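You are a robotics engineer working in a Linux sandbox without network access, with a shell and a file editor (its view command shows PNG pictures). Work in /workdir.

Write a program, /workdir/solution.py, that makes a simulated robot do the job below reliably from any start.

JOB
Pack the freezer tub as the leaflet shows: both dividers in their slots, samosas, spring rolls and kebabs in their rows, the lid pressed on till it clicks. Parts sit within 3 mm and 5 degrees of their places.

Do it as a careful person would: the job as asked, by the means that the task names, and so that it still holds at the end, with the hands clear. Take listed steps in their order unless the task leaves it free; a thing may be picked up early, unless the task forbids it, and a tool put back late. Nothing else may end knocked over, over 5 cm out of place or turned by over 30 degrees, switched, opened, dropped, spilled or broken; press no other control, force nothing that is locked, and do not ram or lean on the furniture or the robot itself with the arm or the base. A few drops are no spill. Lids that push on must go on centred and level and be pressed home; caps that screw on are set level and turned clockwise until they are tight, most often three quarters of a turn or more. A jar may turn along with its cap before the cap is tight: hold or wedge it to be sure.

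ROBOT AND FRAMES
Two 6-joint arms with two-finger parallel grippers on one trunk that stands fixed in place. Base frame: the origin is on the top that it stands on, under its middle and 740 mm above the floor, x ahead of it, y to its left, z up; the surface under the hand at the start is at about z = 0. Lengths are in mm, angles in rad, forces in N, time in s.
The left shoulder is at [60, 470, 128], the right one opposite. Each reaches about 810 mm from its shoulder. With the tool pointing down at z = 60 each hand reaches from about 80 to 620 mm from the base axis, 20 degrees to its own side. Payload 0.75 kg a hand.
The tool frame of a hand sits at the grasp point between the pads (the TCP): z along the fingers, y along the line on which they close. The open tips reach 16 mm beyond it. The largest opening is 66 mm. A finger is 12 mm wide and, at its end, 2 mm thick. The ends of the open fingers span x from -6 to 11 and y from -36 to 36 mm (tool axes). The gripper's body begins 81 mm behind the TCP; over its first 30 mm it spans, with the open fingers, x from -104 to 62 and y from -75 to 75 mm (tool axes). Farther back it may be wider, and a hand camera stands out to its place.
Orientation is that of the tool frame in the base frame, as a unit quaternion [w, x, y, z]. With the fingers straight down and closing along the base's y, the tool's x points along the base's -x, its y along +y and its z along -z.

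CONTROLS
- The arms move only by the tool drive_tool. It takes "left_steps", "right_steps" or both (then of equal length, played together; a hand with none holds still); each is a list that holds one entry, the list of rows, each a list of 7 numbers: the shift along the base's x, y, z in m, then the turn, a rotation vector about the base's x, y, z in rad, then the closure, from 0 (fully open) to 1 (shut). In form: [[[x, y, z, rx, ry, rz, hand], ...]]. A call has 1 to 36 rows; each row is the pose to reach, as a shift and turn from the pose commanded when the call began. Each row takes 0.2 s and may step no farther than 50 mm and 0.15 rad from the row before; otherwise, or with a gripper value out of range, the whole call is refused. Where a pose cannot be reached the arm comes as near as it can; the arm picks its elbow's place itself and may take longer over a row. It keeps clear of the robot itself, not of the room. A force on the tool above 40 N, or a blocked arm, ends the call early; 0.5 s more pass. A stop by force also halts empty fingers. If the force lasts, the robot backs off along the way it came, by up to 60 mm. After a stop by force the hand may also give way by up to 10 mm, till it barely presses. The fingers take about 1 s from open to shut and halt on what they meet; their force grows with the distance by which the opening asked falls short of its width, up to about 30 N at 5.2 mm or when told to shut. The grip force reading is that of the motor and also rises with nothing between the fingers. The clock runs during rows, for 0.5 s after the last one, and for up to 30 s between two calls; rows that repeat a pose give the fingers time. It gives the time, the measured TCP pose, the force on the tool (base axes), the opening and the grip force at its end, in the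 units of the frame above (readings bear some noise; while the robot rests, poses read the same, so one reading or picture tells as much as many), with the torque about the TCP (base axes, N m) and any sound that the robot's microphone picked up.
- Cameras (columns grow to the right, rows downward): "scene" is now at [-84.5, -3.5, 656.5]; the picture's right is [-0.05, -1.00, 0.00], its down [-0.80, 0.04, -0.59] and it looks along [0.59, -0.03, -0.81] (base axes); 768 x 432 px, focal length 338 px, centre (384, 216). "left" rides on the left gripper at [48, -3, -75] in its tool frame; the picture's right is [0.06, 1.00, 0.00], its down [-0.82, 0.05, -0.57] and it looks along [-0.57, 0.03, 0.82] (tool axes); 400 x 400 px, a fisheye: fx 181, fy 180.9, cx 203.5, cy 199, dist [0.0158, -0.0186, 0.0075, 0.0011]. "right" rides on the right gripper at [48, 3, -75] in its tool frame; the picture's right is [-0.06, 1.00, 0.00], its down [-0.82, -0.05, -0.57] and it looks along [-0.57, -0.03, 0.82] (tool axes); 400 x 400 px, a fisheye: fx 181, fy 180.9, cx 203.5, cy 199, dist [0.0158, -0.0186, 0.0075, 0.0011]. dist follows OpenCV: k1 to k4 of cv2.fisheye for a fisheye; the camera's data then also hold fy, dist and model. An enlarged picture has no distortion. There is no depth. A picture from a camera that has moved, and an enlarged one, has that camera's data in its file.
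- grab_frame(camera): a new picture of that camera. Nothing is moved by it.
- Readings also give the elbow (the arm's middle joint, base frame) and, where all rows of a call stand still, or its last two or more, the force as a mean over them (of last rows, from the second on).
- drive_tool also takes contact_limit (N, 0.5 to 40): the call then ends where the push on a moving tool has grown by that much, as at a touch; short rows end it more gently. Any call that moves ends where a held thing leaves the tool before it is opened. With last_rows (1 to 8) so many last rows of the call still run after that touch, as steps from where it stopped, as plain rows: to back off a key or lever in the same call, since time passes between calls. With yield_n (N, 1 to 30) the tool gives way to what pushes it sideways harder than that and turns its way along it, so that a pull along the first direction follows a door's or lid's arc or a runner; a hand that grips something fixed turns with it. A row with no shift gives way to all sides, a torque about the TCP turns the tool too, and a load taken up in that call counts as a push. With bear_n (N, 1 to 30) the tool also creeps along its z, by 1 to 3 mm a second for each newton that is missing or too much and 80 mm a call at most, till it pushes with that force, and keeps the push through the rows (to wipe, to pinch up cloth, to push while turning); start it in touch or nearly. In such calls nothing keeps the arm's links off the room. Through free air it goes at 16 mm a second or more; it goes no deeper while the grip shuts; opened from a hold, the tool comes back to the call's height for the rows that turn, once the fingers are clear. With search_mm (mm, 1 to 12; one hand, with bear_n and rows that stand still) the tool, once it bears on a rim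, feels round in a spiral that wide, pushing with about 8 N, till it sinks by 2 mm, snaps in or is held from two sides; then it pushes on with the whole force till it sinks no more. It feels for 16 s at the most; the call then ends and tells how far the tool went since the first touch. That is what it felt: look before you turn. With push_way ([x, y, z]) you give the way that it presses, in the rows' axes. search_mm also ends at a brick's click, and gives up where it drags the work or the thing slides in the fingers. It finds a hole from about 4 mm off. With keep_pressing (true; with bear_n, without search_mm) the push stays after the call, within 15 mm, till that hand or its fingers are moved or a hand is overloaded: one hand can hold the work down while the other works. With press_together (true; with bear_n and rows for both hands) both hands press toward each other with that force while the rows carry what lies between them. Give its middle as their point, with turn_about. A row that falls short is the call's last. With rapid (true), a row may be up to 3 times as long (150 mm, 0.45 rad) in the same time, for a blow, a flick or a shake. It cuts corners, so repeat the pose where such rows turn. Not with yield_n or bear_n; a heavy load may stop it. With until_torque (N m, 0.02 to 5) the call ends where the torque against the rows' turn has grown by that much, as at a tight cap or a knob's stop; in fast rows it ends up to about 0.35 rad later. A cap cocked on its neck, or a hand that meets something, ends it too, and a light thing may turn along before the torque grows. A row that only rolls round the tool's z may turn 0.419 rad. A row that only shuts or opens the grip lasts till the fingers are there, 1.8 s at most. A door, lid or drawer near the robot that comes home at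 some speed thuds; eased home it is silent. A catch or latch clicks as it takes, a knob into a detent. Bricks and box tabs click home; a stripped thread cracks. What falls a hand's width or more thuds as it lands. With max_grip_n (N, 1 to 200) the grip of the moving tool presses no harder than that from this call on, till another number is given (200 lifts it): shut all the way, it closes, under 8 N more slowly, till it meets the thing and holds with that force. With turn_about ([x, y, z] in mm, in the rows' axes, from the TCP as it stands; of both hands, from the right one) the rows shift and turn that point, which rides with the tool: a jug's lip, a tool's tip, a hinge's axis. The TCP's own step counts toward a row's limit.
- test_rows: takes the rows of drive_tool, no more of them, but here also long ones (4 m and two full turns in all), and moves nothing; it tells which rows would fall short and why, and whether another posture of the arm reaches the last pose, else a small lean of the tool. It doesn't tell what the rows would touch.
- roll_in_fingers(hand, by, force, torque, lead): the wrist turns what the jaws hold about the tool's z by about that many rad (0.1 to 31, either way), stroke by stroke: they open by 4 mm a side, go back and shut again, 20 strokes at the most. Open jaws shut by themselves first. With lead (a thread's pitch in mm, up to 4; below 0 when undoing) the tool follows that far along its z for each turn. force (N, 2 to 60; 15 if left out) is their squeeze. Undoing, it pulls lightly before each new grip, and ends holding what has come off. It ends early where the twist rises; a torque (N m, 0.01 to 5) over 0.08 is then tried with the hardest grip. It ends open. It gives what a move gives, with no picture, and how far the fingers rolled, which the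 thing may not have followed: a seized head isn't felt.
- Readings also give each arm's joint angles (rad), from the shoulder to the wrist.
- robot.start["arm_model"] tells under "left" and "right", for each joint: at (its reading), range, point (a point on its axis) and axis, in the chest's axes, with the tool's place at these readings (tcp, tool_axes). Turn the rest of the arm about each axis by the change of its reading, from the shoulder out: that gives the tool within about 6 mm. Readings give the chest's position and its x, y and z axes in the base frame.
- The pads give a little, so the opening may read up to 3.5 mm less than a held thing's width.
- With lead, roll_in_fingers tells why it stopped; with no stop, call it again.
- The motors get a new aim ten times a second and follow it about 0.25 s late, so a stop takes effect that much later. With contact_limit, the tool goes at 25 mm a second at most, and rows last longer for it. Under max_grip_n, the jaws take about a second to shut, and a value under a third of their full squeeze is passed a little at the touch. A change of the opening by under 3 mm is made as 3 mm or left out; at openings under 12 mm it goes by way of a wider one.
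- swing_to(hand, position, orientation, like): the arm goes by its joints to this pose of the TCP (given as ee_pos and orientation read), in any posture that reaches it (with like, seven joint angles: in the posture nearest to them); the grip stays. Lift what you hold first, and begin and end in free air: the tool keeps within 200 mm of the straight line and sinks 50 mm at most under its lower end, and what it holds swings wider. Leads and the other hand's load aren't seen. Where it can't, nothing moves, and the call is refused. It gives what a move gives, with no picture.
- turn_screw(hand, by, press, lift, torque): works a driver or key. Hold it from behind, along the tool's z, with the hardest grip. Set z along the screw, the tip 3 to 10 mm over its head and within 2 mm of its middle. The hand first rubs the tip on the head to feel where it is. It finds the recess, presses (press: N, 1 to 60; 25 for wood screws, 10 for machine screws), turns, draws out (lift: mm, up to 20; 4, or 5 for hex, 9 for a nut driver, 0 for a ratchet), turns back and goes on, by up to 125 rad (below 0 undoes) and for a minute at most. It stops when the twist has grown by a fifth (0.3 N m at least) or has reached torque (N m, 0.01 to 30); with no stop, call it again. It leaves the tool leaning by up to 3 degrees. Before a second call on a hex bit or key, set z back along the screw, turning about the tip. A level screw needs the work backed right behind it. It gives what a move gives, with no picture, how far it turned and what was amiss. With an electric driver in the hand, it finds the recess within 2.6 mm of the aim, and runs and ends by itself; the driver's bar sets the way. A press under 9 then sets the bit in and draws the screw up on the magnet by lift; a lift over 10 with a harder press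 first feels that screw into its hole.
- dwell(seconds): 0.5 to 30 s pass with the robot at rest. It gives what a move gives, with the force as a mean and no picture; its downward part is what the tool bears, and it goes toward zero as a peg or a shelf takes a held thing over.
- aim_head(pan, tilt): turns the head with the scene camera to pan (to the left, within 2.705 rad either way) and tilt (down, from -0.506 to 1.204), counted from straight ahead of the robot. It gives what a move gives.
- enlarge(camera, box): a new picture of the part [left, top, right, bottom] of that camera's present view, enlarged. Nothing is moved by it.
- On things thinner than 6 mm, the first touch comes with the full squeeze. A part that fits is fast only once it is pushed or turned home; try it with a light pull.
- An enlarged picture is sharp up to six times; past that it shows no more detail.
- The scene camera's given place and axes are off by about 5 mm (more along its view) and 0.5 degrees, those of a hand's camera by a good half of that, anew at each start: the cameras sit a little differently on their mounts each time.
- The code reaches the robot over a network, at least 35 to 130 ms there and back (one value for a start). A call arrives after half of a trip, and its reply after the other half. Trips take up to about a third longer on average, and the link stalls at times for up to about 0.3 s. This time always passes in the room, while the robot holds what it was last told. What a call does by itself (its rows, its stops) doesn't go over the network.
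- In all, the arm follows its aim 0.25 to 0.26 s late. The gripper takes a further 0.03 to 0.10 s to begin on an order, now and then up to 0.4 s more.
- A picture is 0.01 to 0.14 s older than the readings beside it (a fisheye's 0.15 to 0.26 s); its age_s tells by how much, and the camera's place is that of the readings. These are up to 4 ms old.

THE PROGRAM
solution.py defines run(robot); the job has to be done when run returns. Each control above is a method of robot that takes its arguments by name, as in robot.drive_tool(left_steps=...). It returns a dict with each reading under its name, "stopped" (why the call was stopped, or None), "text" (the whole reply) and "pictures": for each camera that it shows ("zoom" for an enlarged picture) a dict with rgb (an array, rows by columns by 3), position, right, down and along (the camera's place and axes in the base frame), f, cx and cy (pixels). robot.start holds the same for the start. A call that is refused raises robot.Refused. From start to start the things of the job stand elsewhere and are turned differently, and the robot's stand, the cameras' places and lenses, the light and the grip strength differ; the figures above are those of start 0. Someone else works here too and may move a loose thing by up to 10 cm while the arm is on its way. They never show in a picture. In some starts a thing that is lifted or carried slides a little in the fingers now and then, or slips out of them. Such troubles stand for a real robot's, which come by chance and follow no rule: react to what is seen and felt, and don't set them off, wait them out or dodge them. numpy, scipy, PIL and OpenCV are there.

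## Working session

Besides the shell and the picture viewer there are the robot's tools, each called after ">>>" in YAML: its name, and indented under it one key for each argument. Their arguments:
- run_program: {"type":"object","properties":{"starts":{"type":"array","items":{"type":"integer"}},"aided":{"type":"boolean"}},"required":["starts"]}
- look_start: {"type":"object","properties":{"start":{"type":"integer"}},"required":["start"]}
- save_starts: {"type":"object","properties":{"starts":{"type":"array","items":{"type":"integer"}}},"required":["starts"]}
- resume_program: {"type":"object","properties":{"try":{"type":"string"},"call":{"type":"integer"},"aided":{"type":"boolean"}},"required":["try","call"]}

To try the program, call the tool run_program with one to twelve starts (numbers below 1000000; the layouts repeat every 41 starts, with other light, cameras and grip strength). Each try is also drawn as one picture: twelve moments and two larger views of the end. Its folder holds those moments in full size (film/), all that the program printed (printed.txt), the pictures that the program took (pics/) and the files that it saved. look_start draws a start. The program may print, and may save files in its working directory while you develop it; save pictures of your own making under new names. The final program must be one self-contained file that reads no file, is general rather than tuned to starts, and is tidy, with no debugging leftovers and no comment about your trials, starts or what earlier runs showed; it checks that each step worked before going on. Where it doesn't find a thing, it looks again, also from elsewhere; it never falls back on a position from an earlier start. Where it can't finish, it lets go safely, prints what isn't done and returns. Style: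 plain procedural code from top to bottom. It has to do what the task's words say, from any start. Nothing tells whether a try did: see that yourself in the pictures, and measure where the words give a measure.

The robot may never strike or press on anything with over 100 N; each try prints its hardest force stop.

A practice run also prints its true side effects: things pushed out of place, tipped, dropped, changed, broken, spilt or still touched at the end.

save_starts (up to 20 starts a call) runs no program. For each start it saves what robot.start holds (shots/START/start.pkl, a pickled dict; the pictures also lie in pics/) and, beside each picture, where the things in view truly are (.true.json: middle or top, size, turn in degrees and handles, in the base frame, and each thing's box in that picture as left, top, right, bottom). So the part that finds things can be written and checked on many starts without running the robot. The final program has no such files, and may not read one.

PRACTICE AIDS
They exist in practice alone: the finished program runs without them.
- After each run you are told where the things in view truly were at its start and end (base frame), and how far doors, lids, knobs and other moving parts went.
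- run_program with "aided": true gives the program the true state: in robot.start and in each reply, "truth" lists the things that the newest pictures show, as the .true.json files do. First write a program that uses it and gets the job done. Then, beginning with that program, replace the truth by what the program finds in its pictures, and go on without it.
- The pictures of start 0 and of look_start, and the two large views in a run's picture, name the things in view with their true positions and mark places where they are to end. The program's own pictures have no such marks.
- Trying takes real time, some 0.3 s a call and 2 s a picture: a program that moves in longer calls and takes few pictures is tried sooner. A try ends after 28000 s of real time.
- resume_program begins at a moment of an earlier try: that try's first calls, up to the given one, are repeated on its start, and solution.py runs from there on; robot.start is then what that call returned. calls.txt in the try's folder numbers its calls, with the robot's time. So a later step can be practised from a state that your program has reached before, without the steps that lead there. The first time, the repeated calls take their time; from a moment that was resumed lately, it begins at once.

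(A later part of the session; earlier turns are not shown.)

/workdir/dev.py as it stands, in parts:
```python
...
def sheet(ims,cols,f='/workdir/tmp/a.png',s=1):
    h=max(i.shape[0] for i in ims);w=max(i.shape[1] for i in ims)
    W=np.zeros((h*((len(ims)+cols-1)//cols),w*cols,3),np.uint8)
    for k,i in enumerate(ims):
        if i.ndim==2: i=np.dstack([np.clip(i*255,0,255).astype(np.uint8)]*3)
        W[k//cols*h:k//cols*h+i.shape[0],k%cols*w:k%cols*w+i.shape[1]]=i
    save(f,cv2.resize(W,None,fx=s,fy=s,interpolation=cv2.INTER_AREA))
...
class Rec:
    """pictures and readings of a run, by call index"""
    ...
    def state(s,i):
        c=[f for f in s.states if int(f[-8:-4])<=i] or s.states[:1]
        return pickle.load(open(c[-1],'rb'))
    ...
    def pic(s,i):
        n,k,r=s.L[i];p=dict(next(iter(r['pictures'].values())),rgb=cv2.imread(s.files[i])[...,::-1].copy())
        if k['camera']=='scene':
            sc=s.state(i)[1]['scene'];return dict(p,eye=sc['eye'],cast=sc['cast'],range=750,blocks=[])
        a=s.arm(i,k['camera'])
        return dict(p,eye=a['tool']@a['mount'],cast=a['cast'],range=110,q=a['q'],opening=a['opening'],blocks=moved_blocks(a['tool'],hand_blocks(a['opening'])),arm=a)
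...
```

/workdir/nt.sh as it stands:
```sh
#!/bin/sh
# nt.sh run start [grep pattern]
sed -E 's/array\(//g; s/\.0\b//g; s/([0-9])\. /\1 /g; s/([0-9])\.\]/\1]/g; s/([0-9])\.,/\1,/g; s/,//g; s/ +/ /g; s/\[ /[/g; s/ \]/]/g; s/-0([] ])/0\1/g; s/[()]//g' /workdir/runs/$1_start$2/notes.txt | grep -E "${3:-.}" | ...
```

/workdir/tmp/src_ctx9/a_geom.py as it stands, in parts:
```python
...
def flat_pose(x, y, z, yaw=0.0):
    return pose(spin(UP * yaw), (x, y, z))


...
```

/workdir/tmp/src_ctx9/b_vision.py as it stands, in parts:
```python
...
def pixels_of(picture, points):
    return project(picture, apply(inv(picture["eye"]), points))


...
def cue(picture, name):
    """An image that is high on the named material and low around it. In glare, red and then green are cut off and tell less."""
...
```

```bash
cd /workdir; ./nt.sh 049 68 "" 200 | grep -n "" | awk -F: '$1>0' | grep -E "move|inspect|left the|slip|around|blocked|raked" | cut -c1-220 | sed -n 1,70p
```

```text
1: 41 left calibrated 0.81 tub moved [0 0] [0.9 0.5 -0.3 -3.6 -0.5 0.4]
2: 72 right calibrated 0.84 tub moved [0 0] [-0.9 -0.8 0.4 2.5 -0.7 -0.2]
16: 118 inspect 0.97 [399 -54.3 34.8] [-0.1 1.5] [[402 -59 34] -180 0]
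31: 159 inspect 0.99 [402.9 -159 35.9] [0 0.8] [[403 -164 34] -180 0]
138: 513 around 0.95 [481.7 -198.3 26.9]
139: 528 inspect 0.82 resting [480.8 -198.2 25.8] [-85.4 11.9] [[480 -203 25] 127 0]
155: 575 STOPPED stopped in row 10 right hand: the held thing left the tool; the commanded pose is now the measured one
157: 590 inspect 0.85 resting [480.2 -198 25] [-84 11.7] [[479 -203 25] -15 0]
186: 720 around 0.84 [431.2 -198.5 24.2]
187: 736 inspect 0.9 [429.4 -197.8 28.4] [-120.3 35.9] [[429 -203 25] 91 0]
193: 770 inspect 0.9 [429.2 -198.1 27.4] [63 33.2] [[429 -203 25] 91 0]
200: 803 inspect 0.89 [429.3 -198.1 29.1] [-74.9 41.4] [[429 -203 25] 91 0]
```

```bash
cd /workdir && for s in 61 62 63 64 65 66 67 68 69 70; do echo "== $s: $(grep -c -i -E 'left the|slipped|leaves' runs/049_start$s/notes.txt) slips; $(grep -c inspect runs/049_start$s/notes.txt) inspects"; done; grep -h -i -E 'stop' runs/049_start*/notes.txt | cut -c1-160 | sort | uniq -c | sort -rn | head -20
```

```text
== 61: 0 slips; 2 inspects
== 62: 1 slips; 3 inspects
== 63: 0 slips; 4 inspects
== 64: 0 slips; 5 inspects
== 65: 0 slips; 2 inspects
== 66: 0 slips; 2 inspects
== 67: 0 slips; 3 inspects
== 68: 1 slips; 7 inspects
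== 69: 0 slips; 5 inspects
== 70: 0 slips; 4 inspects
      1  575    STOPPED stopped in row 10 (right hand): the held thing left the tool; the commanded pose is now the measured one
      1  259    STOPPED stopped in row 14 (left hand): the held thing left the tool; the commanded pose is now the measured one
```

```bash
cd /workdir && ./nt.sh 049 68 "" 230 | sed -n 125,225p
```

```text
 444 tub 0.73 [0.3 -0.3 -0.6 -0.3 0 0.2]
 448 release [0.1 0 0.4 -0.1 0.1 -0.1] tilt 1.22 [0.2 -1 -0.9]
 457 = 8 true [0 -1.5 0.5 0] 0 scene [0.9 -1 -0.6 -0.2] 0.97
 457 MOVE 9 kebab right from [298.3 83.5 20.6] cost 6.16 drop 8 lean [8 7.9] w 41
 460 seen 0.92 [1.7 0.4 -1.1 0.1 -0.1 0]
 463 again 0.93 [0.2 0.2 1 0.1 -0.1 0]
 464 approach [-0.2 0.3 0.3 0.2 0 0]
 465 gripped 39.5 of 40.95 3.7
 469 held 0.94 [0 0.4 -1 0.3 0.3 0.4] 39.5
 469 tub 0.73 [-3.1 0.2 1.6 0.2 -0.1 0.3]
 471 release [-0.3 0.3 -0.6 0 -0.2 0] tilt 0.27 [-2.6 -1.4 0.3]
 479 = 9 true [-3 -0.2 0 0] 0 scene [-2.7 -0.4 -0.5 0] 0.68
 479 MOVE 9 kebab none
 513 around 0.95 [481.7 -198.3 26.9]
 528 inspect 0.82 resting [480.8 -198.2 25.8] [-85.4 11.9] [[480 -203 25] 127 0]
 531 = 9 true [-3 -0.2 0 0] 0 scene [-3.1 -0.3 0.8 0] 0.82
 531 MOVE 9 kebab right from [480.8 -198.2 25.8] cost 12.88 drop 2 lean [17.8 6.2] w 41 aside
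 534 seen 0.95 [-0.9 0.1 -0.5 -0.1 -0.2 -1.3]
 537 again 0.95 [0.4 0 0.2 0.2 0.5 -1.1]
 544 approach [-1.1 0.5 -1.8 -0.1 0.2 0.4]
 545 gripped 39 of 40.93 4.3
 550 held 1 [1.2 -0.2 -0.4 -0.1 -0.1 0.9] 39
 552 release [0 0.3 0.3 0 -0.1 0.2] tilt 0.38 [0.2 1.1 -0.6]
 561 MOVE 9 kebab right from [130.7 0.2 9] cost 4.2 drop 8 lean [0 0] w 41
 564 seen 0.97 [1.8 -0.1 -1.1 0 0 0]
 567 again 0.95 [0.8 -0.5 -0.2 0 0 0]
 568 approach [0.4 0.2 -0.4 0.2 -0.2 0]
 569 gripped 39 of 40.95 3.8
 574 held 1 [-1.6 0.2 0.4 0.2 0.3 -0.3] 39
 574 tub 0.73 [-5.1 0.4 1.9 0.3 0 0.2]
 575 STOPPED stopped in row 10 right hand: the held thing left the tool; the commanded pose is now the measured one
 575 SHORT []
 590 inspect 0.85 resting [480.2 -198 25] [-84 11.7] [[479 -203 25] -15 0]
 593 = 9 true [-4 -0.2 0 0] 0 scene [-4 -0.4 -0.6 0] 0.78
 593 MOVE 9 kebab right from [480.1 -198.2 24.4] cost 10.46 drop 4 lean [0 0.7] w 41
 596 seen 0.95 [-1.5 0.3 0.5 -0.3 -0.6 0]
 599 again 0.97 [0.4 0 1.1 -0.3 -0.6 0]
 606 approach [-0.8 0.8 -2.3 -0.1 0.1 0]
 607 gripped 39 of 40.95 2.7
 612 held 0.98 [0.7 0.1 -1.5 0.2 0.2 -0.6] 39
 612 tub 0.72 [-0.8 0.5 1.7 0.2 -0.1 0.3]
 618 release [0 -0.4 0.1 -0.2 0 0] tilt 0.3 [-0.3 -0.7 -0.8]
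 626 = 9 true [-1 0.8 0 0] 0 scene [-0.5 0.3 -0.4 0] 0.95
 626 MOVE 10 kebab right from [416.4 99 20.7] cost 4.3 drop 2.5 lean [32 31.8] w 41
 629 seen 0.83 [0.6 -0.2 0.1 0 -0.3 0]
 633 again 0.78 [0.3 -0.2 0.2 0 -0.3 0]
 636 approach [-0.4 -0.2 -0.3 -0.2 0.2 0.2]
 637 gripped 39.5 of 40.95 3.6
 642 held 0.89 [0.1 0 -0.8 0.1 0.2 -0.4] 39.5
 642 tub 0.85 [-0.5 0 0.7 0 -0.3 0.1]
 648 release [0.3 0.1 0.1 0.1 -0.3 0.2] tilt 0.5 [-2.1 -0.9 -0.8]
 657 = 10 true [0 -0.2 0 0] 0 scene [0.1 -0.3 -0.6 0] 0.63
 657 MOVE 11 kebab left from [201.4 318.9 20.8] cost 1.65 drop 2 lean [0 0.1] w 41 aside
 660 seen 1 [3.3 -0.7 2.2 0.1 -0.1 0]
 663 again 1 [-0.2 0.3 0 0.1 -0.1 0]
 665 approach [-0.3 0.4 -0.9 0.2 -0.3 -0.2]
 666 gripped 39 of 40.95 4.2
 671 held 0.98 [-0.1 0.2 0.1 0 0.6 0.6] 39
 677 release [-0.4 0.8 -0.9 0.3 0.7 -0.4] tilt 0.83 [-0.5 0.5 0.2]
 686 = 10 true [0 -0.2 0 0] 0 scene [-0.6 2.7 -0.3 0] 0.65
 686 MOVE 10 kebab none
 720 around 0.84 [431.2 -198.5 24.2]
 736 inspect 0.9 [429.4 -197.8 28.4] [-120.3 35.9] [[429 -203 25] 91 0]
 739 = 10 true [0 -0.2 0 0] 0 scene [-0.8 0 3.4 0] 0.9
 739 MOVE 10 kebab right from [429.4 -197.8 28.4] cost 2.14 drop 2 lean [16.5 19.6] w 41 aside
 741 seen 0.81 [1.4 1.4 -6.5 0.1 -0.9 -0.6]
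 745 again 0.72 [-0.5 0.8 -1.1 -0.5 0.3 2.5]
 752 approach [0.1 -2.9 -2.8 -0.2 0.5 -0.1]
 770 inspect 0.9 [429.2 -198.1 27.4] [63 33.2] [[429 -203 25] 91 0]
 773 = 9 true [-2 -0.2 0 0] 0 scene [-1.8 0.3 -0.5 0] 0.74
 773 = 10 true [0 -0.2 0 0] 0 scene [-0.6 0 2.4 0] 0.9
 773 MOVE 10 kebab right from [429.2 -198.2 27.4] cost 2.83 drop 2 lean [8 25.2] w 41 aside
 775 seen 0.71 [-0.4 0.8 -4.6 -0.7 -0.2 -0.8]
 778 again 0.82 [-0.6 -2.9 1.1 -1.3 -0.1 -0.9]
 785 approach [-2.5 0.4 -3.6 -0.2 0.7 0]
 803 inspect 0.89 [429.3 -198.1 29.1] [-74.9 41.4] [[429 -203 25] 91 0]
 806 = 10 true [0 -0.2 0 0] 0 scene [-0.6 -0.2 4.1 0] 0.89
 806 MOVE 10 kebab right from [429.3 -198.1 29.1] cost 4.67 drop 2 lean [32 9.6] w 41 aside
 809 seen 0.95 [0.8 1.3 -4.7 -0.3 0.4 0.6]
 812 again 0.85 [-0.9 -0.6 0.2 1.1 -0.8 -0.1]
 817 approach [0 0.7 -0.4 0.1 0 0.2]
 818 gripped 39.2 of 40.95 3.1
 823 held 0.94 [0.7 -0.2 3.3 0 -0.8 0.8] 39.2
 828 release [0 -0.1 0.5 0.1 0.3 -0.1] tilt 0.91 [0.4 6.1 0.8]
 837 = 9 true [-2 0.8 0 0] 0 scene [0.1 -0.1 -0.3 0] 0.93
 837 MOVE 10 kebab right from [210.6 17.2 20.7] cost 0 drop 1 lean [0 0.1] w 41
 840 seen 0.95 [1.6 -0.7 -1.1 0 -0.1 0]
 844 again 0.97 [-0.1 0.1 0 0 -0.1 0]
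 846 approach [0.1 -0.1 0.4 0 -0.1 0]
 847 gripped 39.5 of 40.95 3.1
 851 held 0.85 [0 -0.2 -0.2 0 0.5 -0.4] 39.5
 851 tub 0.96 [-0.5 0.3 0.6 0.1 -0.3 0.2]
 855 release [0.4 0.2 -1 -0.1 0 0.1] tilt 0.38 [-1.2 0.3 0]
 863 = 9 true [-2 0.8 0 0] 0 scene [-1.6 0.2 -0.4 0] 0.78
 863 = 10 true [1 0.8 0 0] 0 scene [1 1.2 -0.4 0] 0.77
 863 MOVE 11 kebab right from [136.1 -0.4 9] cost 1.65 drop 1 lean [8 8] w 41
 866 seen 0.98 [1.2 -1.7 -0.7 0 0 0]
 869 again 0.98 [0 0.4 -0.5 0 0.1 0]
 871 approach [0.3 -0.2 -0.6 -0.2 -0.1 0]
 872 gripped 39 of 40.95 3.8
 876 held 0.92 [-0.8 0.1 1.1 -0.3 0.7 0.2] 39
```

```bash
cd /workdir && sed -n 1,60p dev.py; ls runs/049_start68 | head; ls runs/049_start68/pics | sed -n 195,225p; grep -n "def survey" -A62 src/g_world.py
```

```text
import pickle,glob,sys,time
import numpy as np
np.set_printoptions(precision=2,suppress=True,linewidth=170)
for f in sorted(glob.glob(__import__('os').environ.get('SRC','/workdir/src')+'/[a-z]_*.py')): exec(compile(open(f).read(),f,'exec'))
def load(run): return pickle.load(open(run+'/log.pkl','rb'))
def save(f,im): cv2.imwrite(f,np.ascontiguousarray(im[...,::-1]))
def given(c):
    u,_,v=np.linalg.svd(np.c_[c['right'],c['down'],c['along']]);return pose(u@v,c['position'])
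def draw(p,items,s=1,gain=1):
    im=cv2.resize(np.clip(p['rgb']*float(gain),0,255).astype(np.uint8),None,fx=s,fy=s,interpolation=cv2.INTER_CUBIC)
    for outline,T in items:
        M=inv(p['eye'])@T
        for name,e in outline(M):
            P=apply(T,e[:,:3]);h=hidden(p['eye'][:3,3],P,p['blocks'],1)
            for q,hh in zip(pixels_of(p,P),h):
                if abs(q).max()<3000: cv2.circle(im,tuple(int(v) for v in((q+.5)*s-.5).round()),1,(0,0,255) if hh else (255,0,0),-1)
    return im
def sheet(ims,cols,f='/workdir/tmp/a.png',s=1):
    h=max(i.shape[0] for i in ims);w=max(i.shape[1] for i in ims)
    W=np.zeros((h*((len(ims)+cols-1)//cols),w*cols,3),np.uint8)
    for k,i in enumerate(ims):
        if i.ndim==2: i=np.dstack([np.clip(i*255,0,255).astype(np.uint8)]*3)
        W[k//cols*h:k//cols*h+i.shape[0],k%cols*w:k%cols*w+i.shape[1]]=i
    save(f,cv2.resize(W,None,fx=s,fy=s,interpolation=cv2.INTER_AREA))
def last(start=None): return sorted(glob.glob('/workdir/runs/*_start%s'%('*' if start is None else start)))[-1]
exec(open('/workdir/cmp.py').read())
class Fake:
    def __init__(s,r):
        s.L=load(r);s.r=r;s.files=sorted(f for f in glob.glob(r+'/pics/*.png') if '/000_' not in f)
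        s.P=[dict(next(iter(x['pictures'].values())),rgb=cv2.imread(f)[...,::-1].copy()) for (n,k,x),f in zip([l for l in s.L[1:] if l[2].get('pictures')],s.files)]
    def aim_head(s,**k): pass
    def grab_frame(s,**k): return {'pictures':{'scene':s.P[2]}}
    def enlarge(s,camera,box):
        c=[(np.abs(np.array(k['box'])-box).sum(),i) for i,k in enumerate([l[1] for l in s.L[1:] if l[2].get('pictures')]) if k.get('camera')=='scene' and 'box' in k]
        return {'pictures':{'zoom':s.P[min(c)[1]]}}
class Rec:
    """pictures and readings of a run, by call index"""
    def __init__(s,r):
        s.r=r;s.L=load(r);fs=sorted(f for f in glob.glob(r+'/pics/*.png') if '/000_' not in f)
        fs.sort(key=lambda f:int(f.split('/')[-1].split('_')[0]))
        s.files=dict(zip([i for i,l in enumerate(s.L) if i and l[2].get('pictures')],fs))
        s.states=sorted(glob.glob(r+'/state*.pkl'))
        s.notes=[(int(l[:4]),l[4:].strip()) for l in open(r+'/notes.txt') if l[:4].strip().isdigit()]
    def state(s,i):
        c=[f for f in s.states if int(f[-8:-4])<=i] or s.states[:1]
        return pickle.load(open(c[-1],'rb'))
    def arm(s,i,name):
        a=[a for a in s.state(i)[0] if a['name']==name][0]
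        take_reading(a,[l[2] for l in s.L[:i+1] if name+'_joint angles' in l[2]][-1]);return a
    def pic(s,i):
        n,k,r=s.L[i];p=dict(next(iter(r['pictures'].values())),rgb=cv2.imread(s.files[i])[...,::-1].copy())
        if k['camera']=='scene':
            sc=s.state(i)[1]['scene'];return dict(p,eye=sc['eye'],cast=sc['cast'],range=750,blocks=[])
        a=s.arm(i,k['camera'])
        return dict(p,eye=a['tool']@a['mount'],cast=a['cast'],range=110,q=a['q'],opening=a['opening'],blocks=moved_blocks(a['tool'],hand_blocks(a['opening'])),arm=a)
    def calls(s,word): return [i for i,t in s.notes if t.startswith(word)]
calls.txt
film
film.png
log.pkl
notes.txt
pics
printed.txt
solution.py
state0075.pkl
state0121.pkl
282_zoom.json
282_zoom.png
283_zoom.json
283_zoom.png
284_zoom.json
284_zoom.png
287_zoom.json
287_zoom.png
290_zoom.json
290_zoom.png
298_left.json
298_left.png
299_zoom.json
299_zoom.png
310_zoom.json
310_zoom.png
311_zoom.json
311_zoom.png
312_zoom.json
312_zoom.png
315_zoom.json
315_zoom.png
318_zoom.json
318_zoom.png
330_right.json
330_right.png
331_zoom.json
331_zoom.png
341_zoom.json
341_zoom.png
342_zoom.json
238:def survey(robot, world):
239-    pictures = [find_tub(robot, world)[0]] + table_pictures(robot, world["scene"])
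240-    identify(world, pictures)
241-    dividers = [part["T"] for part in world["parts"] if part["kind"] == "divider"]
242-    if "rack" not in world and len(dividers) == 2 and 25 < norm((dividers[0] - dividers[1])[:3, 3]) < 55:
243-        world["rack"] = flat_pose(*np.mean(dividers, 0)[:2, 3], 0, yaw_of(dividers[0]))
244-    return pictures
```

```bash
cd /workdir && cat src/b_vision.py
```

```text
# ---------------------------------------------------------------- pictures

WOOD = np.array([0.21, 0.33])


def project(picture, points):
    """Pixels of points that are given in the camera's frame."""
    flat, depth = points[..., :2], points[..., 2:]
    if picture.get("model") == "fisheye":
        radius = norm(flat, axis=-1, keepdims=True) + 1e-9
        angle = np.arctan2(radius, depth)
        flat = flat / radius * angle * np.polyval([*picture["dist"][::-1], 1], angle ** 2)
    else:
        flat = flat / np.maximum(depth, 1e-3)
    return flat * [picture["f"], picture.get("fy", picture["f"])] + [picture["cx"], picture["cy"]]


def pixels_of(picture, points):
    return project(picture, apply(inv(picture["eye"]), points))


def in_view(picture, pixels, rim=3):
    height, width = picture["rgb"].shape[:2]
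    inside = (pixels > rim).all(-1) & (pixels < [width - rim, height - rim]).all(-1)
    if picture.get("model") == "fisheye":
        inside &= norm(pixels - [picture["cx"], picture["cy"]], axis=-1) < 0.485 * width - rim
    return inside


def sample(image, pixels):
    return cv2.remap(image, pixels.astype(np.float32), None, cv2.INTER_LINEAR, borderMode=cv2.BORDER_REPLICATE)


def colours(rgb, blur):
    """Redness, yellowness and brightness on a log scale: the first two hardly change in a shadow."""
    log = np.log(cv2.GaussianBlur(rgb.astype(np.float32), (0, 0), blur) + 4)
    return log[..., 0] - log[..., 1], log[..., 1] - log[..., 2], log[..., 1]


def colour_cast(rgb):
    """The colour that this camera gives the wooden table."""
    red, yellow, light = colours(rgb, 1.5)
    hues = np.c_[red.ravel(), yellow.ravel()][(light.ravel() > 4.2) & (rgb.max(2).ravel() < 250)]
    wood = WOOD
    for width in (0.2, 0.12, 0.08):
        close = hues[norm(hues - wood, axis=1) < width]
        wood = np.median(close, 0) if len(close) else wood
    return wood


def ramp(values, zero, one):
    return np.clip((values - zero) / (one - zero), 0, 1)


def without_cracks(picture, image):
    size = int(2.5 * picture["f"] / picture["range"]) * 2 + 1
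    return cv2.morphologyEx(image.astype(np.float32), cv2.MORPH_CLOSE, cv2.getStructuringElement(cv2.MORPH_ELLIPSE, (size, size)))


def cue(picture, name):
    """An image that is high on the named material and low around it. In glare, red and then green are cut off and tell less."""
    if name not in picture:
        red, yellow, light = colours(picture["rgb"], 0.7 if name in ("bright", "dark") else 1.0)
        red, yellow = red - picture["cast"][0], yellow - picture["cast"][1]
        warm = ramp(red + yellow, -0.35, -0.08) * ramp(light, 2.9, 3.4)
        if name == "pastry":
            glare = ramp(cv2.GaussianBlur(picture["rgb"].astype(np.float32), (0, 0), 1.0), 240, 250)
            pale = sum(ramp(yellow - 2 * red * weight, 0.01, 0.11) for weight in (1, 1 - glare[..., 0])) / 2
            shining = glare[..., 1] * ramp(yellow + min(0.285, picture["cast"][1]), 0.05, 0.12)
            image = np.maximum(warm * pale * ramp(yellow, 0.75, 0.55), shining)
            image = np.maximum(image, glare[..., 0] * without_cracks(picture, image))
        elif name == "meat":
            image = without_cracks(picture, warm * ramp(red - 0.25 * yellow, 0.02, 0.11) * ramp(yellow, -0.25, -0.1))
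        elif name == "teal":
            image = ramp(yellow - red, -0.03, 0.3) * ramp(red, -0.18, -0.28)
        elif name == "mat":
            image = ramp(red + yellow, -0.15, -0.55)
        else:
            image = np.exp(light) / cv2.GaussianBlur(np.exp(light), (0, 0), 10) * (2.5 if name == "bright" else -2.5)
        picture[name] = image.astype(np.float32)
    return picture[name]


def top_view(picture, name, height, corner, size, scale):
    """The cue as it would lie on a level plane; rows run along x and columns along y, from corner on."""
    rows, columns = np.mgrid[:size[0], :size[1]]
    points = np.dstack([corner[0] + rows * scale, corner[1] + columns * scale, np.full(size, height)])
    pixels = pixels_of(picture, points)
    return np.where(in_view(picture, pixels, 0), sample(cue(picture, name), pixels), np.float32(np.nan))


# ---------------------------------------------------------------- outlines and fitting them

def box_points(x, y, z):
    return np.array(list(itertools.product(x, y, z)), float)


def block(points):
    """A convex body as its planes: a point lies inside where all of them give less than zero."""
    return np.unique(ConvexHull(points).equations.round(5), axis=0)


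def box(x, y, z):
    return np.c_[np.vstack([-np.eye(3), np.eye(3)]), [x[0], y[0], z[0], -x[1], -y[1], -z[1]]]


def surface(points, step=2.0):
    """Points spread evenly over a convex body."""
    spots = []
    for corners in points[ConvexHull(points).simplices]:
        count = int(norm(corners - np.roll(corners, 1, 0), axis=1).max() / step * 1.5) + 1
        first, second = np.triu_indices(count + 1)
        spots.append(np.c_[first, second - first, count - second] / count @ corners)
    spots = np.vstack(spots)
    return spots[np.unique((spots / step).round(), axis=0, return_index=True)[1]]


def moved_blocks(T, blocks):
    back = inv(T)
    return [planes @ back for planes in blocks]


def hidden(origin, points, blocks, margin):
    """Which points a block hides from the origin."""
    covered = np.zeros(len(points), bool)
    for planes in blocks:
        start = planes[:, :3] @ origin + planes[:, 3] - margin
        slope = (points - origin) @ planes[:, :3].T + 1e-9
        cut = -start / slope
        covered |= np.where(slope < 0, cut, 0).max(1).clip(0) < np.where(slope > 0, cut, 1).min(1).clip(None, 1)
    return covered


def line(start, end, step):
    """Points along an edge, each with the edge's direction. Seen from above, the thing lies on its left."""
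    start, end = np.array(start, float), np.array(end, float)
    shares = np.linspace(0, 1, max(2, int(norm(end - start) / step) + 1))[:, None]
    return np.c_[start + shares * (end - start), np.tile(unit(end - start), (len(shares), 1))]


def rectangle(half_x, half_y, z, corner, step):
    turns = np.array([[1, 0, 0], [0, 1, 0], [-1, 0, 0], [0, -1, 0], [1, 0, 0]])
    half = np.array([half_x, half_y, 0])
    return np.vstack([line(out * half - along * (half - corner) + UP * z, out * half + along * (half - corner) + UP * z, step)
                      for out, along in zip(turns, turns[1:])])


def silhouette(points, M, count=60, least=0):
    """Points and directions along the outline of a convex body that lies at M in the camera's frame."""
    seen = apply(M, points)
    way = unit(unit(seen).mean(0))
    if (seen @ way).min() < 1:
        way = -M[:3, 2]
    across = unit(np.cross(way, [0.6, 0.8, 0]))
    flat = seen @ np.c_[np.cross(way, across), across] / np.maximum(seen @ way, 1)[:, None]
    ring = cv2.convexHull((flat * 1000).astype(np.float32), returnPoints=False).ravel()
    ring = np.r_[ring, ring[0]]
    length = np.r_[0, np.cumsum(norm(np.diff(flat[ring], axis=0), axis=1))]
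    marks = (np.arange(count) + 0.5) / count * length[-1]
    marks = np.r_[marks, (length[:-1] + np.outer((np.arange(least) + 1) / (least + 1), np.diff(length))).ravel()]
    side = np.searchsorted(length, marks) - 1
    along = points[ring[side + 1]] - points[ring[side]]
    share = (marks - length[side]) / (length[side + 1] - length[side] + 1e-12)
    return np.c_[points[ring[side]] + share[:, None] * along, unit(along)]


def find_edges(picture, name, edges, M, reach):
    """For the edge points in sight: where the cue drops most within reach (mm) of them, and by how much.

    The lid's rim passes for the mat's edge, so a wide search leaves that out where something teal is near.
    """
    points = apply(M, edges[:, :3])
    at = project(picture, points)
    keep = in_view(picture, at) & (points[:, 2] > 0)
    keep[keep] = ~hidden(picture["eye"][:3, 3], apply(picture["eye"], points[keep]), picture["blocks"], 1.0 + reach / 3)
    edges, points, at = edges[keep], points[keep], at[keep]
    if not len(edges):
        return np.zeros((0, 9))
    out = unit(project(picture, points + 0.1 * edges[:, 3:] @ M[:3, :3].T) - at) @ [[0, 1], [-1, 0]]
    scale = picture["f"] / norm(points, axis=1)
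    width = np.maximum(reach * scale, 2.0)
    steps = np.linspace(-1, 1, 41)
    spots = at[:, None] + (width[:, None] * steps)[..., None] * out[:, None]
    gap = (np.maximum(1.2, width / 8)[:, None] * out)[:, None]
    drop = sample(cue(picture, name), spots - gap) - sample(cue(picture, name), spots + gap)
    best = (drop * (1 - 0.3 * steps ** 2)).argmax(1)
    rows = np.arange(len(best))
    strength = drop[rows, best] * (np.abs(steps[best]) < 1) * in_view(picture, spots[rows, best], 0)
    found = np.c_[edges[:, :3], spots[rows, best], out, np.maximum(0.5, 0.3 * scale), strength]
    return found[sample(cue(picture, "teal"), spots).max(1) < 0.5] if name == "mat" and reach > 2 else found


def align(views, placed, x, reaches):
    """Refine the unknowns x, each about 1 at most, so that outlines lie on the edges in pictures.

    A view is a picture and an outline; placed(x) gives each outline's pose in its camera's frame.
    Returns the unknowns and the share of the outlines that was found.
    """
    for reach in reaches:
        found = [np.vstack([find_edges(picture, name, edges, M, reach) for name, edges in outline(M)])
                 for (picture, outline), M in zip(views, placed(x))]

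        def misses(values):
            return np.concatenate([((project(picture, apply(M, f[:, :3])) - f[:, 3:5]) * f[:, 5:7]).sum(1) / f[:, 7]
                                   for (picture, _), M, f in zip(views, placed(values), found)])

        trust = ramp(np.vstack(found)[:, 8], 0.08, 0.3)
        start, miss = x, misses(x)
        slopes = np.array([misses(x + 1e-3 * step) - miss for step in np.eye(len(x))]).T / 1e-3
        spread = max(1.0, reach / 1.5)
        for width in (3, 2, 1.5, 1.5):
            left = (miss + slopes @ (x - start)) / spread
            weights = 0.3 * trust / (1 + (left / width) ** 2) / spread ** 2
            x = np.linalg.solve(slopes.T @ (slopes * weights[:, None]) + np.eye(len(x)),
                                slopes.T @ (weights * (slopes @ start - miss)))
    good = (trust > 0.5) & (np.abs(misses(x)) < 3)
    return x, good.sum() / max(len(good), 20)


def locate(pictures, outline, T, spread, reaches):
    """A thing's pose, from a guess T that is off by about spread (shifts and turns, base axes)."""
    eyes = [inv(picture["eye"]) for picture in pictures]
    x, share = align([(picture, outline) for picture in pictures],
                     lambda x: [eye @ nudged(T, x * spread) for eye in eyes], np.zeros(6), reaches)
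    return nudged(T, x * spread), share


def small_patches(view, scale):
    """A top view without the patches that are too wide for a food, such as a cloth of its colour."""
    wide = cv2.erode(cv2.GaussianBlur(view, (0, 0), 7 / scale), np.ones((int(60 / scale),) * 2))
    return (view - cv2.dilate(wide, np.ones((int(100 / scale),) * 2))).clip(0)


def candidates(picture, name, points, height, yaws, count, hollow=False):
    """The likeliest level poses of a body at this height: where its outline has the cue inside and not around it."""
    scale, corner, size = 2.5, np.array([-20.0, -800.0]), (280, 640)
    level = height + points[:, 2].mean()
    view = top_view(picture, name, level, corner, size, scale)
    middle = corner + scale * np.argwhere(np.isfinite(view)).mean(0)
    view = np.nan_to_num(view, nan=np.nanpercentile(view, 30))
    view = small_patches(view, scale) if name == "pastry" else view
    eye, scores, gap = picture["eye"][:3, 3], [], 1 + int(np.ptp(points[:, :2], axis=0).min() / 100)
    for yaw in yaws:
        rays = apply(flat_pose(*middle, height, yaw), points) - eye
        shadow = ((eye + rays * (level - eye[2]) / rays[:, 2:])[:, :2] - middle) / scale
        half = np.abs(shadow).max(0).astype(int) + 2 * gap + 4
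        inside = np.zeros(2 * half + 1, np.float32)
        ring = cv2.convexHull(((shadow + half)[:, ::-1] * 8).round().astype(np.int32))
        cv2.fillConvexPoly(inside, ring, 1, shift=3)
        if hollow:
            inside -= cv2.erode(inside, np.ones((7, 7)))
        around = cv2.dilate(inside, np.ones((4 * gap + 5,) * 2)) - cv2.dilate(inside, np.ones((2 * gap + 1,) * 2))
        scores.append(cv2.filter2D(view, -1, inside / inside.sum() - around / around.sum(), borderType=cv2.BORDER_REPLICATE))
    best, turn, poses = np.max(scores, 0), np.argmax(scores, 0), []
    while len(poses) < count and (best.max() > 0.3 or not poses):
        row, column = np.unravel_index(best.argmax(), size)
        poses.append(flat_pose(*corner + scale * np.array([row, column]), height, yaws[turn[row, column]]))
        cv2.circle(best, (int(column), int(row)), 9, -1, -1)
    return poses


def blobs(pictures, name, count):
    """The spots in space at which the pictures agree best on a small patch of the cue."""
    scale, corner, size = 4.0, np.array([-20.0, -700.0, 8.0]), (170, 350)
    views = np.array([[top_view(picture, name, corner[2] + scale * level, corner, size, scale) for level in range(14)] for picture in pictures])
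    shared = np.nansum(views, 0) / np.maximum(np.isfinite(views).sum(0), 2)
    score, spots = gaussian_filter(np.dstack([small_patches(view, scale) for view in shared]), 1.7), []
    for _ in range(count):
        row, column, level = np.unravel_index(score.argmax(), score.shape)
        spots.append(corner + scale * np.array([row, column, level]))
        score[max(0, row - 8):row + 9, max(0, column - 8):column + 9] = -1
    return spots
```

```bash
cd /workdir && cat > t79.py <<'EOF'
exec(open('/workdir/dev.py').read())
R=Rec('/workdir/runs/049_start68')
ims=[]
for end in (479,657,686):
    idx=[i for i in R.files if end-6<=i<=end and R.L[i][1]['camera']=='scene']
    print(end,[(i,R.L[i][1].get('box')) for i in idx])
    i=idx[0]
    p=R.pic(i)
    st=R.state(end)
    T=st[1]['tub']@flat_pose(0,-95,13)
    c=pixels_of(p,T[:3,3][None])[0].astype(int)
    y0,x0=max(0,c[1]-170),max(0,c[0]-70)
    crop=lambda im:cv2.resize(im[y0:y0+340,x0:x0+150],None,fx=2,fy=2,interpolation=cv2.INTER_CUBIC)
    ims+= [crop(p['rgb']),crop(cue(p,'meat'))]
sheet(ims,6)
EOF
python t79.py; cat src/g_world.py | sed -n 1,237p
```

```text
479 [(477, [359, 143, 497, 236]), (478, [125, 131, 468, 351]), (479, [319, 131, 710, 350])]
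657 [(655, [359, 143, 497, 236]), (656, [125, 131, 468, 351]), (657, [319, 131, 710, 350])]
686 [(684, [359, 143, 497, 236]), (685, [125, 131, 468, 351]), (686, [319, 131, 710, 350])]


# ---------------------------------------------------------------- what lies on the table
# The world is a dict with the poses of the mat, the tub, the rack and the leaflet, and the list of parts.
# A part is a dict with its kind, its pose T and the share of its outline that was seen; a "known" part
# has been measured better than the scene camera can.

SURE = 0.7


def solids(world, without=None):
    """Everything but the food, as boxes."""
    boxes = TABLE_AND_ROBOT + moved_blocks(world["mat"], MAT_SLABS) + moved_blocks(world["leaflet"], LEAFLET)
    boxes += moved_blocks(world["tub"], TUB_WALLS + TUB_RAILS + TUB_BOTTOM) + (moved_blocks(world["rack"], RACK) if "rack" in world else [])
    for part in world["parts"]:
        if part is not without:
            boxes += moved_blocks(part["T"], SOLIDS.get(part["kind"], []))
    return np.array(boxes)


def near(boxes, point, distance):
    return boxes[(boxes @ np.r_[point, 1]).max(1) < distance]


def ground(boxes, spots):
    """The height of the highest upright box at each spot."""
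    boxes = boxes[boxes[:, 5, 2] > 0.98]
    values = np.c_[spots, np.zeros(len(spots)), np.ones(len(spots))] @ boxes.transpose(0, 2, 1)
    return np.where(values[..., [0, 1, 3, 4]].max(2) < 0, -values[..., 5], 0).max(0)


def at_rest(world, kind, T):
    """How a food lies at T's spot and yaw: it leans on whatever is under its side, as low as it can."""
    level = flat_pose(*T[:2, 3], 0, yaw_of(T))
    grid = np.indices((91, 91)).reshape(2, -1).T - 45
    boxes = solids(world)
    boxes = near(boxes[-boxes[:, 5, 3] < T[2, 3] + 15], np.r_[T[:2, 3], 10], 65)
    heights = ground(boxes, grid + T[:2, 3]).reshape(91, 91)
    under = apply(pose(level[:3, :3]), SURFACES[kind][SURFACES[kind][:, 2] < 3])
    best = np.zeros(2)
    for step in (0.2, 0.05, 0.015):
        tilts = best + step * np.array(list(itertools.product(range(-4, 5), repeat=2)))
        points = under @ spin(np.c_[tilts, np.zeros(len(tilts))]).transpose(0, 2, 1)
        cells = (points[..., :2].round().astype(int) + 45).clip(0, 90)
        lifts = (heights[cells[..., 0], cells[..., 1]] - points[..., 2]).max(1)
        choice = (lifts + 1.5 * norm(tilts, axis=1)).argmin()
        best = tilts[choice]
        if not best.any() and lifts[choice] < heights[45, 45] - under[:, 2].min() + 0.5:
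            break
    return nudged(level, np.r_[0, 0, lifts[choice], best, 0])


def with_walls(world, picture, kind, without):
    """The picture, with the walls and the other parts among the things that hide. No edge shows on a part of the same colour."""
    walls = moved_blocks(world["tub"], TUB_WALLS + TUB_RAILS)
    nearer = pose(0.7 * np.eye(3), 0.3 * picture["eye"][:3, 3])
    for part in world["parts"]:
        if part["kind"] != "lid" and part is not without and (part["kind"] == "divider" or trusted(part)):
            walls += moved_blocks(nearer @ part["T"] if MATERIAL[part["kind"]] == MATERIAL[kind] else part["T"], [PLANES[part["kind"]]])
    return dict(picture, blocks=picture["blocks"] + walls)


def framed(picture, kind, T):
    """How much of a part lies within the picture."""
    return in_view(picture, pixels_of(picture, apply(T, SHAPES[kind]))).mean()


def measure(world, picture, kind, T, error, without=None):
    """The part that lies within about error (mm) of T. From afar, a food with a dark underside seems to lie higher."""
    cue(picture, MATERIAL[kind])
    picture, afar = with_walls(world, picture, kind, without), picture["range"] > 200
    lift = 1.1 * (afar and kind in ("spring roll", "kebab"))
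    resting = kind in FOODS and not (without and without.get("known"))
    for spread, reaches in ((error, [error, 0.7 * error, 0.5 * error]), (3, [4, 3, 2]), (1.5, [2, 1.5])):
        if resting:
            T = raised(at_rest(world, kind, T), lift)
            tilt, yaw = 0.01 + 0.3 * tilt_of(T), 1e-4 if kind == "kebab" else spread / 30
        elif kind in FOODS:
            tilt, yaw = 0.03, 0.05
        else:
            tilt, yaw = 0.002 if afar else 0.004 + 0.04 * min(1, tilt_of(T)), spread / 120
        height = 250 / picture["range"] + 50 * tilt if kind in FOODS or not afar else 0.01
        T, share = locate([picture], outline_of(kind), T, np.array([spread, spread, height, tilt, tilt, yaw]), reaches)
        if share < 0.15:
            break
    return {"kind": kind, "T": raised(T, -lift), "share": share * (framed(picture, kind, T) ** 2 if afar else 1)}


def offset(kind, T, place):
    """How far a pose is from a place: in mm, where an angle counts as the same share of the tolerance."""
    turn = 0 if kind == "kebab" else wrap(yaw_of(T) - yaw_of(place), 2 * np.pi / SYMMETRY[kind])
    return max(norm((T - place)[:2, 3]), abs(T[2, 3] - place[2, 3]) / 1.5, np.degrees(max(abs(turn), tilt_of(T) / 2)) * 3 / 5)


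def footprint(part):
    return apply(part["T"], SURFACES[part["kind"]][::3])[:, :2]


def trusted(part):
    return part.get("known") or part["share"] > SURE


def apart(part, other):
    """Whether the middle of one part lies clear of another, so that they are not one and the same."""
    return (PLANES[other["kind"]] @ inv(other["T"]) @ part["T"][:, 3]).max() > (4 if part.get("known") or other.get("known") else 7)


def distinct(parts):
    """The best seen parts, no two at one spot and no more of a kind than the leaflet lists."""
    kept = []
    for part in sorted(parts, key=lambda part: (not part.get("known"), -part["share"])):
        rivals = [other for other in kept if (other["kind"] in FOODS and part["kind"] in FOODS) or other["kind"] == part["kind"]]
        if part["share"] > 0.5 and lacking(kept, part["kind"]) and all(apart(part, other) for other in rivals):
            kept.append(part)
    return kept


def lacking(parts, kind):
    return [listed for listed, _ in PLACES].count(kind) - [part["kind"] for part in parts].count(kind)


def without_parts(picture, parts, material):
    """The picture, with the cue blanked where those of these parts lie that are made of the material and are not in doubt."""
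    image = cue(picture, material).copy()
    for part in parts:
        if MATERIAL[part["kind"]] == material and trusted(part):
            for points in LID_RIM if part["kind"] == "lid" else [SHAPES[part["kind"]]]:
                cv2.fillConvexPoly(image, cv2.convexHull(pixels_of(picture, apply(part["T"], points)).astype(np.int32)), 0)
    return picture | {material: image}


def search(world, picture, kind, found):
    """The parts of a kind that a picture shows anywhere, besides those that have been found."""
    height, step, count = {"lid": (MAT_TOP, 2, 1), "divider": (38, 3, 4)}.get(kind, (20, 15, 7))
    yaws = rad(np.arange(0, 360 / SYMMETRY[kind], step))
    guesses = candidates(without_parts(picture, found, MATERIAL[kind]), MATERIAL[kind], SHAPES[kind], height, yaws, count, kind == "lid")
    return [measure(world, picture, kind, T, 8) for T in guesses]


def fit_fallen(pictures, kind, T, tilt=1.0):
    """A part near T, from those pictures that show it from near enough; it takes two. A small tilt keeps it as level as T."""
    pictures = [picture for picture in pictures if norm((picture["eye"] - T)[:3, 3]) < 2.2 * picture["f"] and framed(picture, kind, T) > 0.2]
    if len(pictures) < 2:
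        return {"kind": kind, "T": T, "share": 0}
    for spread, reaches in ((15, (16, 12, 9, 7)), (5, (6, 4, 3, 2))):
        turn = spread / (30 if kind in FOODS else 50)
        T, share = locate(pictures, outline_of(kind), T, np.array([spread, spread, spread, tilt * turn, tilt * turn, turn]), reaches)
    return {"kind": kind, "T": right_way_up(T), "share": share * (-6 < apply(T, SHAPES[kind])[:, 2].min() < 75)}


def fallen_guesses(pictures, kind):
    """Poses from which to fit a part that may lie any way up: for a food many turns at a few spots, else the other way round."""
    if kind in FOODS:
        return [pose(turn, spot) for spot in blobs(pictures, MATERIAL[kind], 4) for turn in Rotation.random(30, 1).as_matrix()]
    rolls = [pose(spin([rad(roll), 0, 0])) for roll in ((0, 45, 90, 135) if kind == "divider" else (0,))]
    return [T @ roll for picture, roll, height in itertools.product(pictures, rolls, (15, 35, 55)) if picture["range"] > 500
            for T in candidates(picture, "teal", apply(roll, SHAPES[kind]), height, rad(np.arange(0, 180, 3)), 3, kind == "lid")]


def rests(world, part):
    """Whether a food simply lies on what is under it, as the scene camera takes it to."""
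    return part["kind"] in FOODS and (np.abs(at_rest(world, part["kind"], part["T"]) - part["T"])[2] < [0.2, 0.2, 0.2, 4.5]).all()


def slot_of(world, part):
    """The pose of the slots that a divider is seen to sit in, or None."""
    for kind, place in PLACES[:2]:
        ends = np.abs(apply(inv(world["tub"] @ place) @ part["T"], DIVIDER_ENDS)) - np.abs(DIVIDER_ENDS)
        if part["kind"] == kind and part["share"] > 0.55 and (np.abs(ends) < [10, 4, 9]).all():
            return world["tub"] @ place
    return None


def search_fallen(world, pictures, part):
    """The best fit for a part that may have fallen, other than the parts that are accounted for."""
    kind, material = part["kind"], MATERIAL[part["kind"]]
    others = [other for other in world["parts"] if other is not part and MATERIAL[other["kind"]] == material and trusted(other)]
    lids = [other for other in others if other["kind"] == "lid"]
    pictures = [with_walls(world, without_parts(picture, lids, material), kind, part) for picture in pictures]
    fits = [fit_fallen(pictures, kind, part["T"])]
    if kind in FOODS or (fits[0]["share"] < 0.8 and slot_of(world, fits[0]) is None):
        guesses = fallen_guesses([without_parts(picture, others, material) for picture in pictures], kind)
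        guesses += [world["tub"] @ place for listed, place in PLACES[:2] if listed == kind]
        fits += [fit_fallen(pictures, kind, T) for T in guesses]
        for fit in fits:
            fit["share"] *= all(norm((fit["T"] - other["T"])[:3, 3]) > (12 if kind in FOODS else 6) for other in others)
    best = max(fits, key=lambda fit: fit["share"] - 0.05 * tilt_of(fit["T"]) - 0.05 * (norm((fit["T"] - part["T"])[:3, 3]) > 25))
    level = fit_fallen(pictures, kind, at_rest(world, kind, best["T"]), 0.02) if kind in FOODS and best["share"] else best
    return level if level["share"] > best["share"] - 0.04 and rests(world, level) else best


def find_leaflet(picture, mat):
    """The leaflet's foot is a whitish band behind the mat."""
    y, z = np.meshgrid(np.arange(-500, 500, 2.0), np.arange(15, 60, 3.0))
    frame = mat @ pose(about_y(LEAFLET_LEAN), (LEAFLET_FOOT, 0, 0))
    white = sample(cue(picture, "mat"), pixels_of(picture, apply(frame, np.dstack([0 * y, y, z])))).mean(0)
    rise, width = np.convolve(white, [1] * 8 + [-1] * 8, "same"), int(LEAFLET_WIDTH / 2)
    return frame @ flat_pose(0, y[0, (rise[8:-8 - width] - rise[8 + width:-8]).argmax() + 8] + LEAFLET_WIDTH / 2, 0)


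def in_tub(world, part):
    return (np.abs(apply(inv(world["tub"]), part["T"][:3, 3])[:2]) < [TUB_X, TUB_Y]).all()


def find_tub(robot, world):
    """Look at the tub with the scene camera, and search for it if it has been moved. Returns the picture and the share seen."""
    before = world["tub"]
    picture = tub_picture(robot, world["scene"], before)
    tub, share = fit_tub(picture, before)
    if share < 0.8:
        guess = search_tub(scene_picture(robot, world["scene"], apply(before, box_points((-230, 230), (-280, 280), (0,)))), world["mat"])
        again = tub_picture(robot, world["scene"], guess)
        picture, tub, share = max((picture, tub, share), (again, *fit_tub(again, guess)), key=lambda sight: sight[2])
    note("  tubshare", share) if share < 0.9 else 0  #D
    if share > 0.6:
        for part in world["parts"]:
            if in_tub(world, part):
                part["T"] = tub @ inv(before) @ part["T"]
        world["tub"] = tub
    return picture, share


def identify(world, pictures):
    """Find the parts again where they were; search for those that are not there."""
    parts = [part for part in world["parts"] if not part.get("known")]
    world["parts"] = [part for part in world["parts"] if part.get("known")]
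    for kinds in (("divider",), ("lid",), FOODS):
        found = [part for part in world["parts"] if part["kind"] in kinds]
        for part in [part for part in parts if part["kind"] in kinds]:
            picture = max(pictures, key=lambda picture: (framed(picture, part["kind"], part["T"]), picture["f"]))
            found = distinct(found + [part | measure(world, picture, part["kind"], part["T"], 4)])
        for kind, picture in itertools.product(kinds, pictures):
            if lacking(list(filter(trusted, found)), kind):
                found = distinct(found + search(world, picture, kind, found))
        world["parts"] = [part for part in world["parts"] if part["kind"] not in kinds] + found
```

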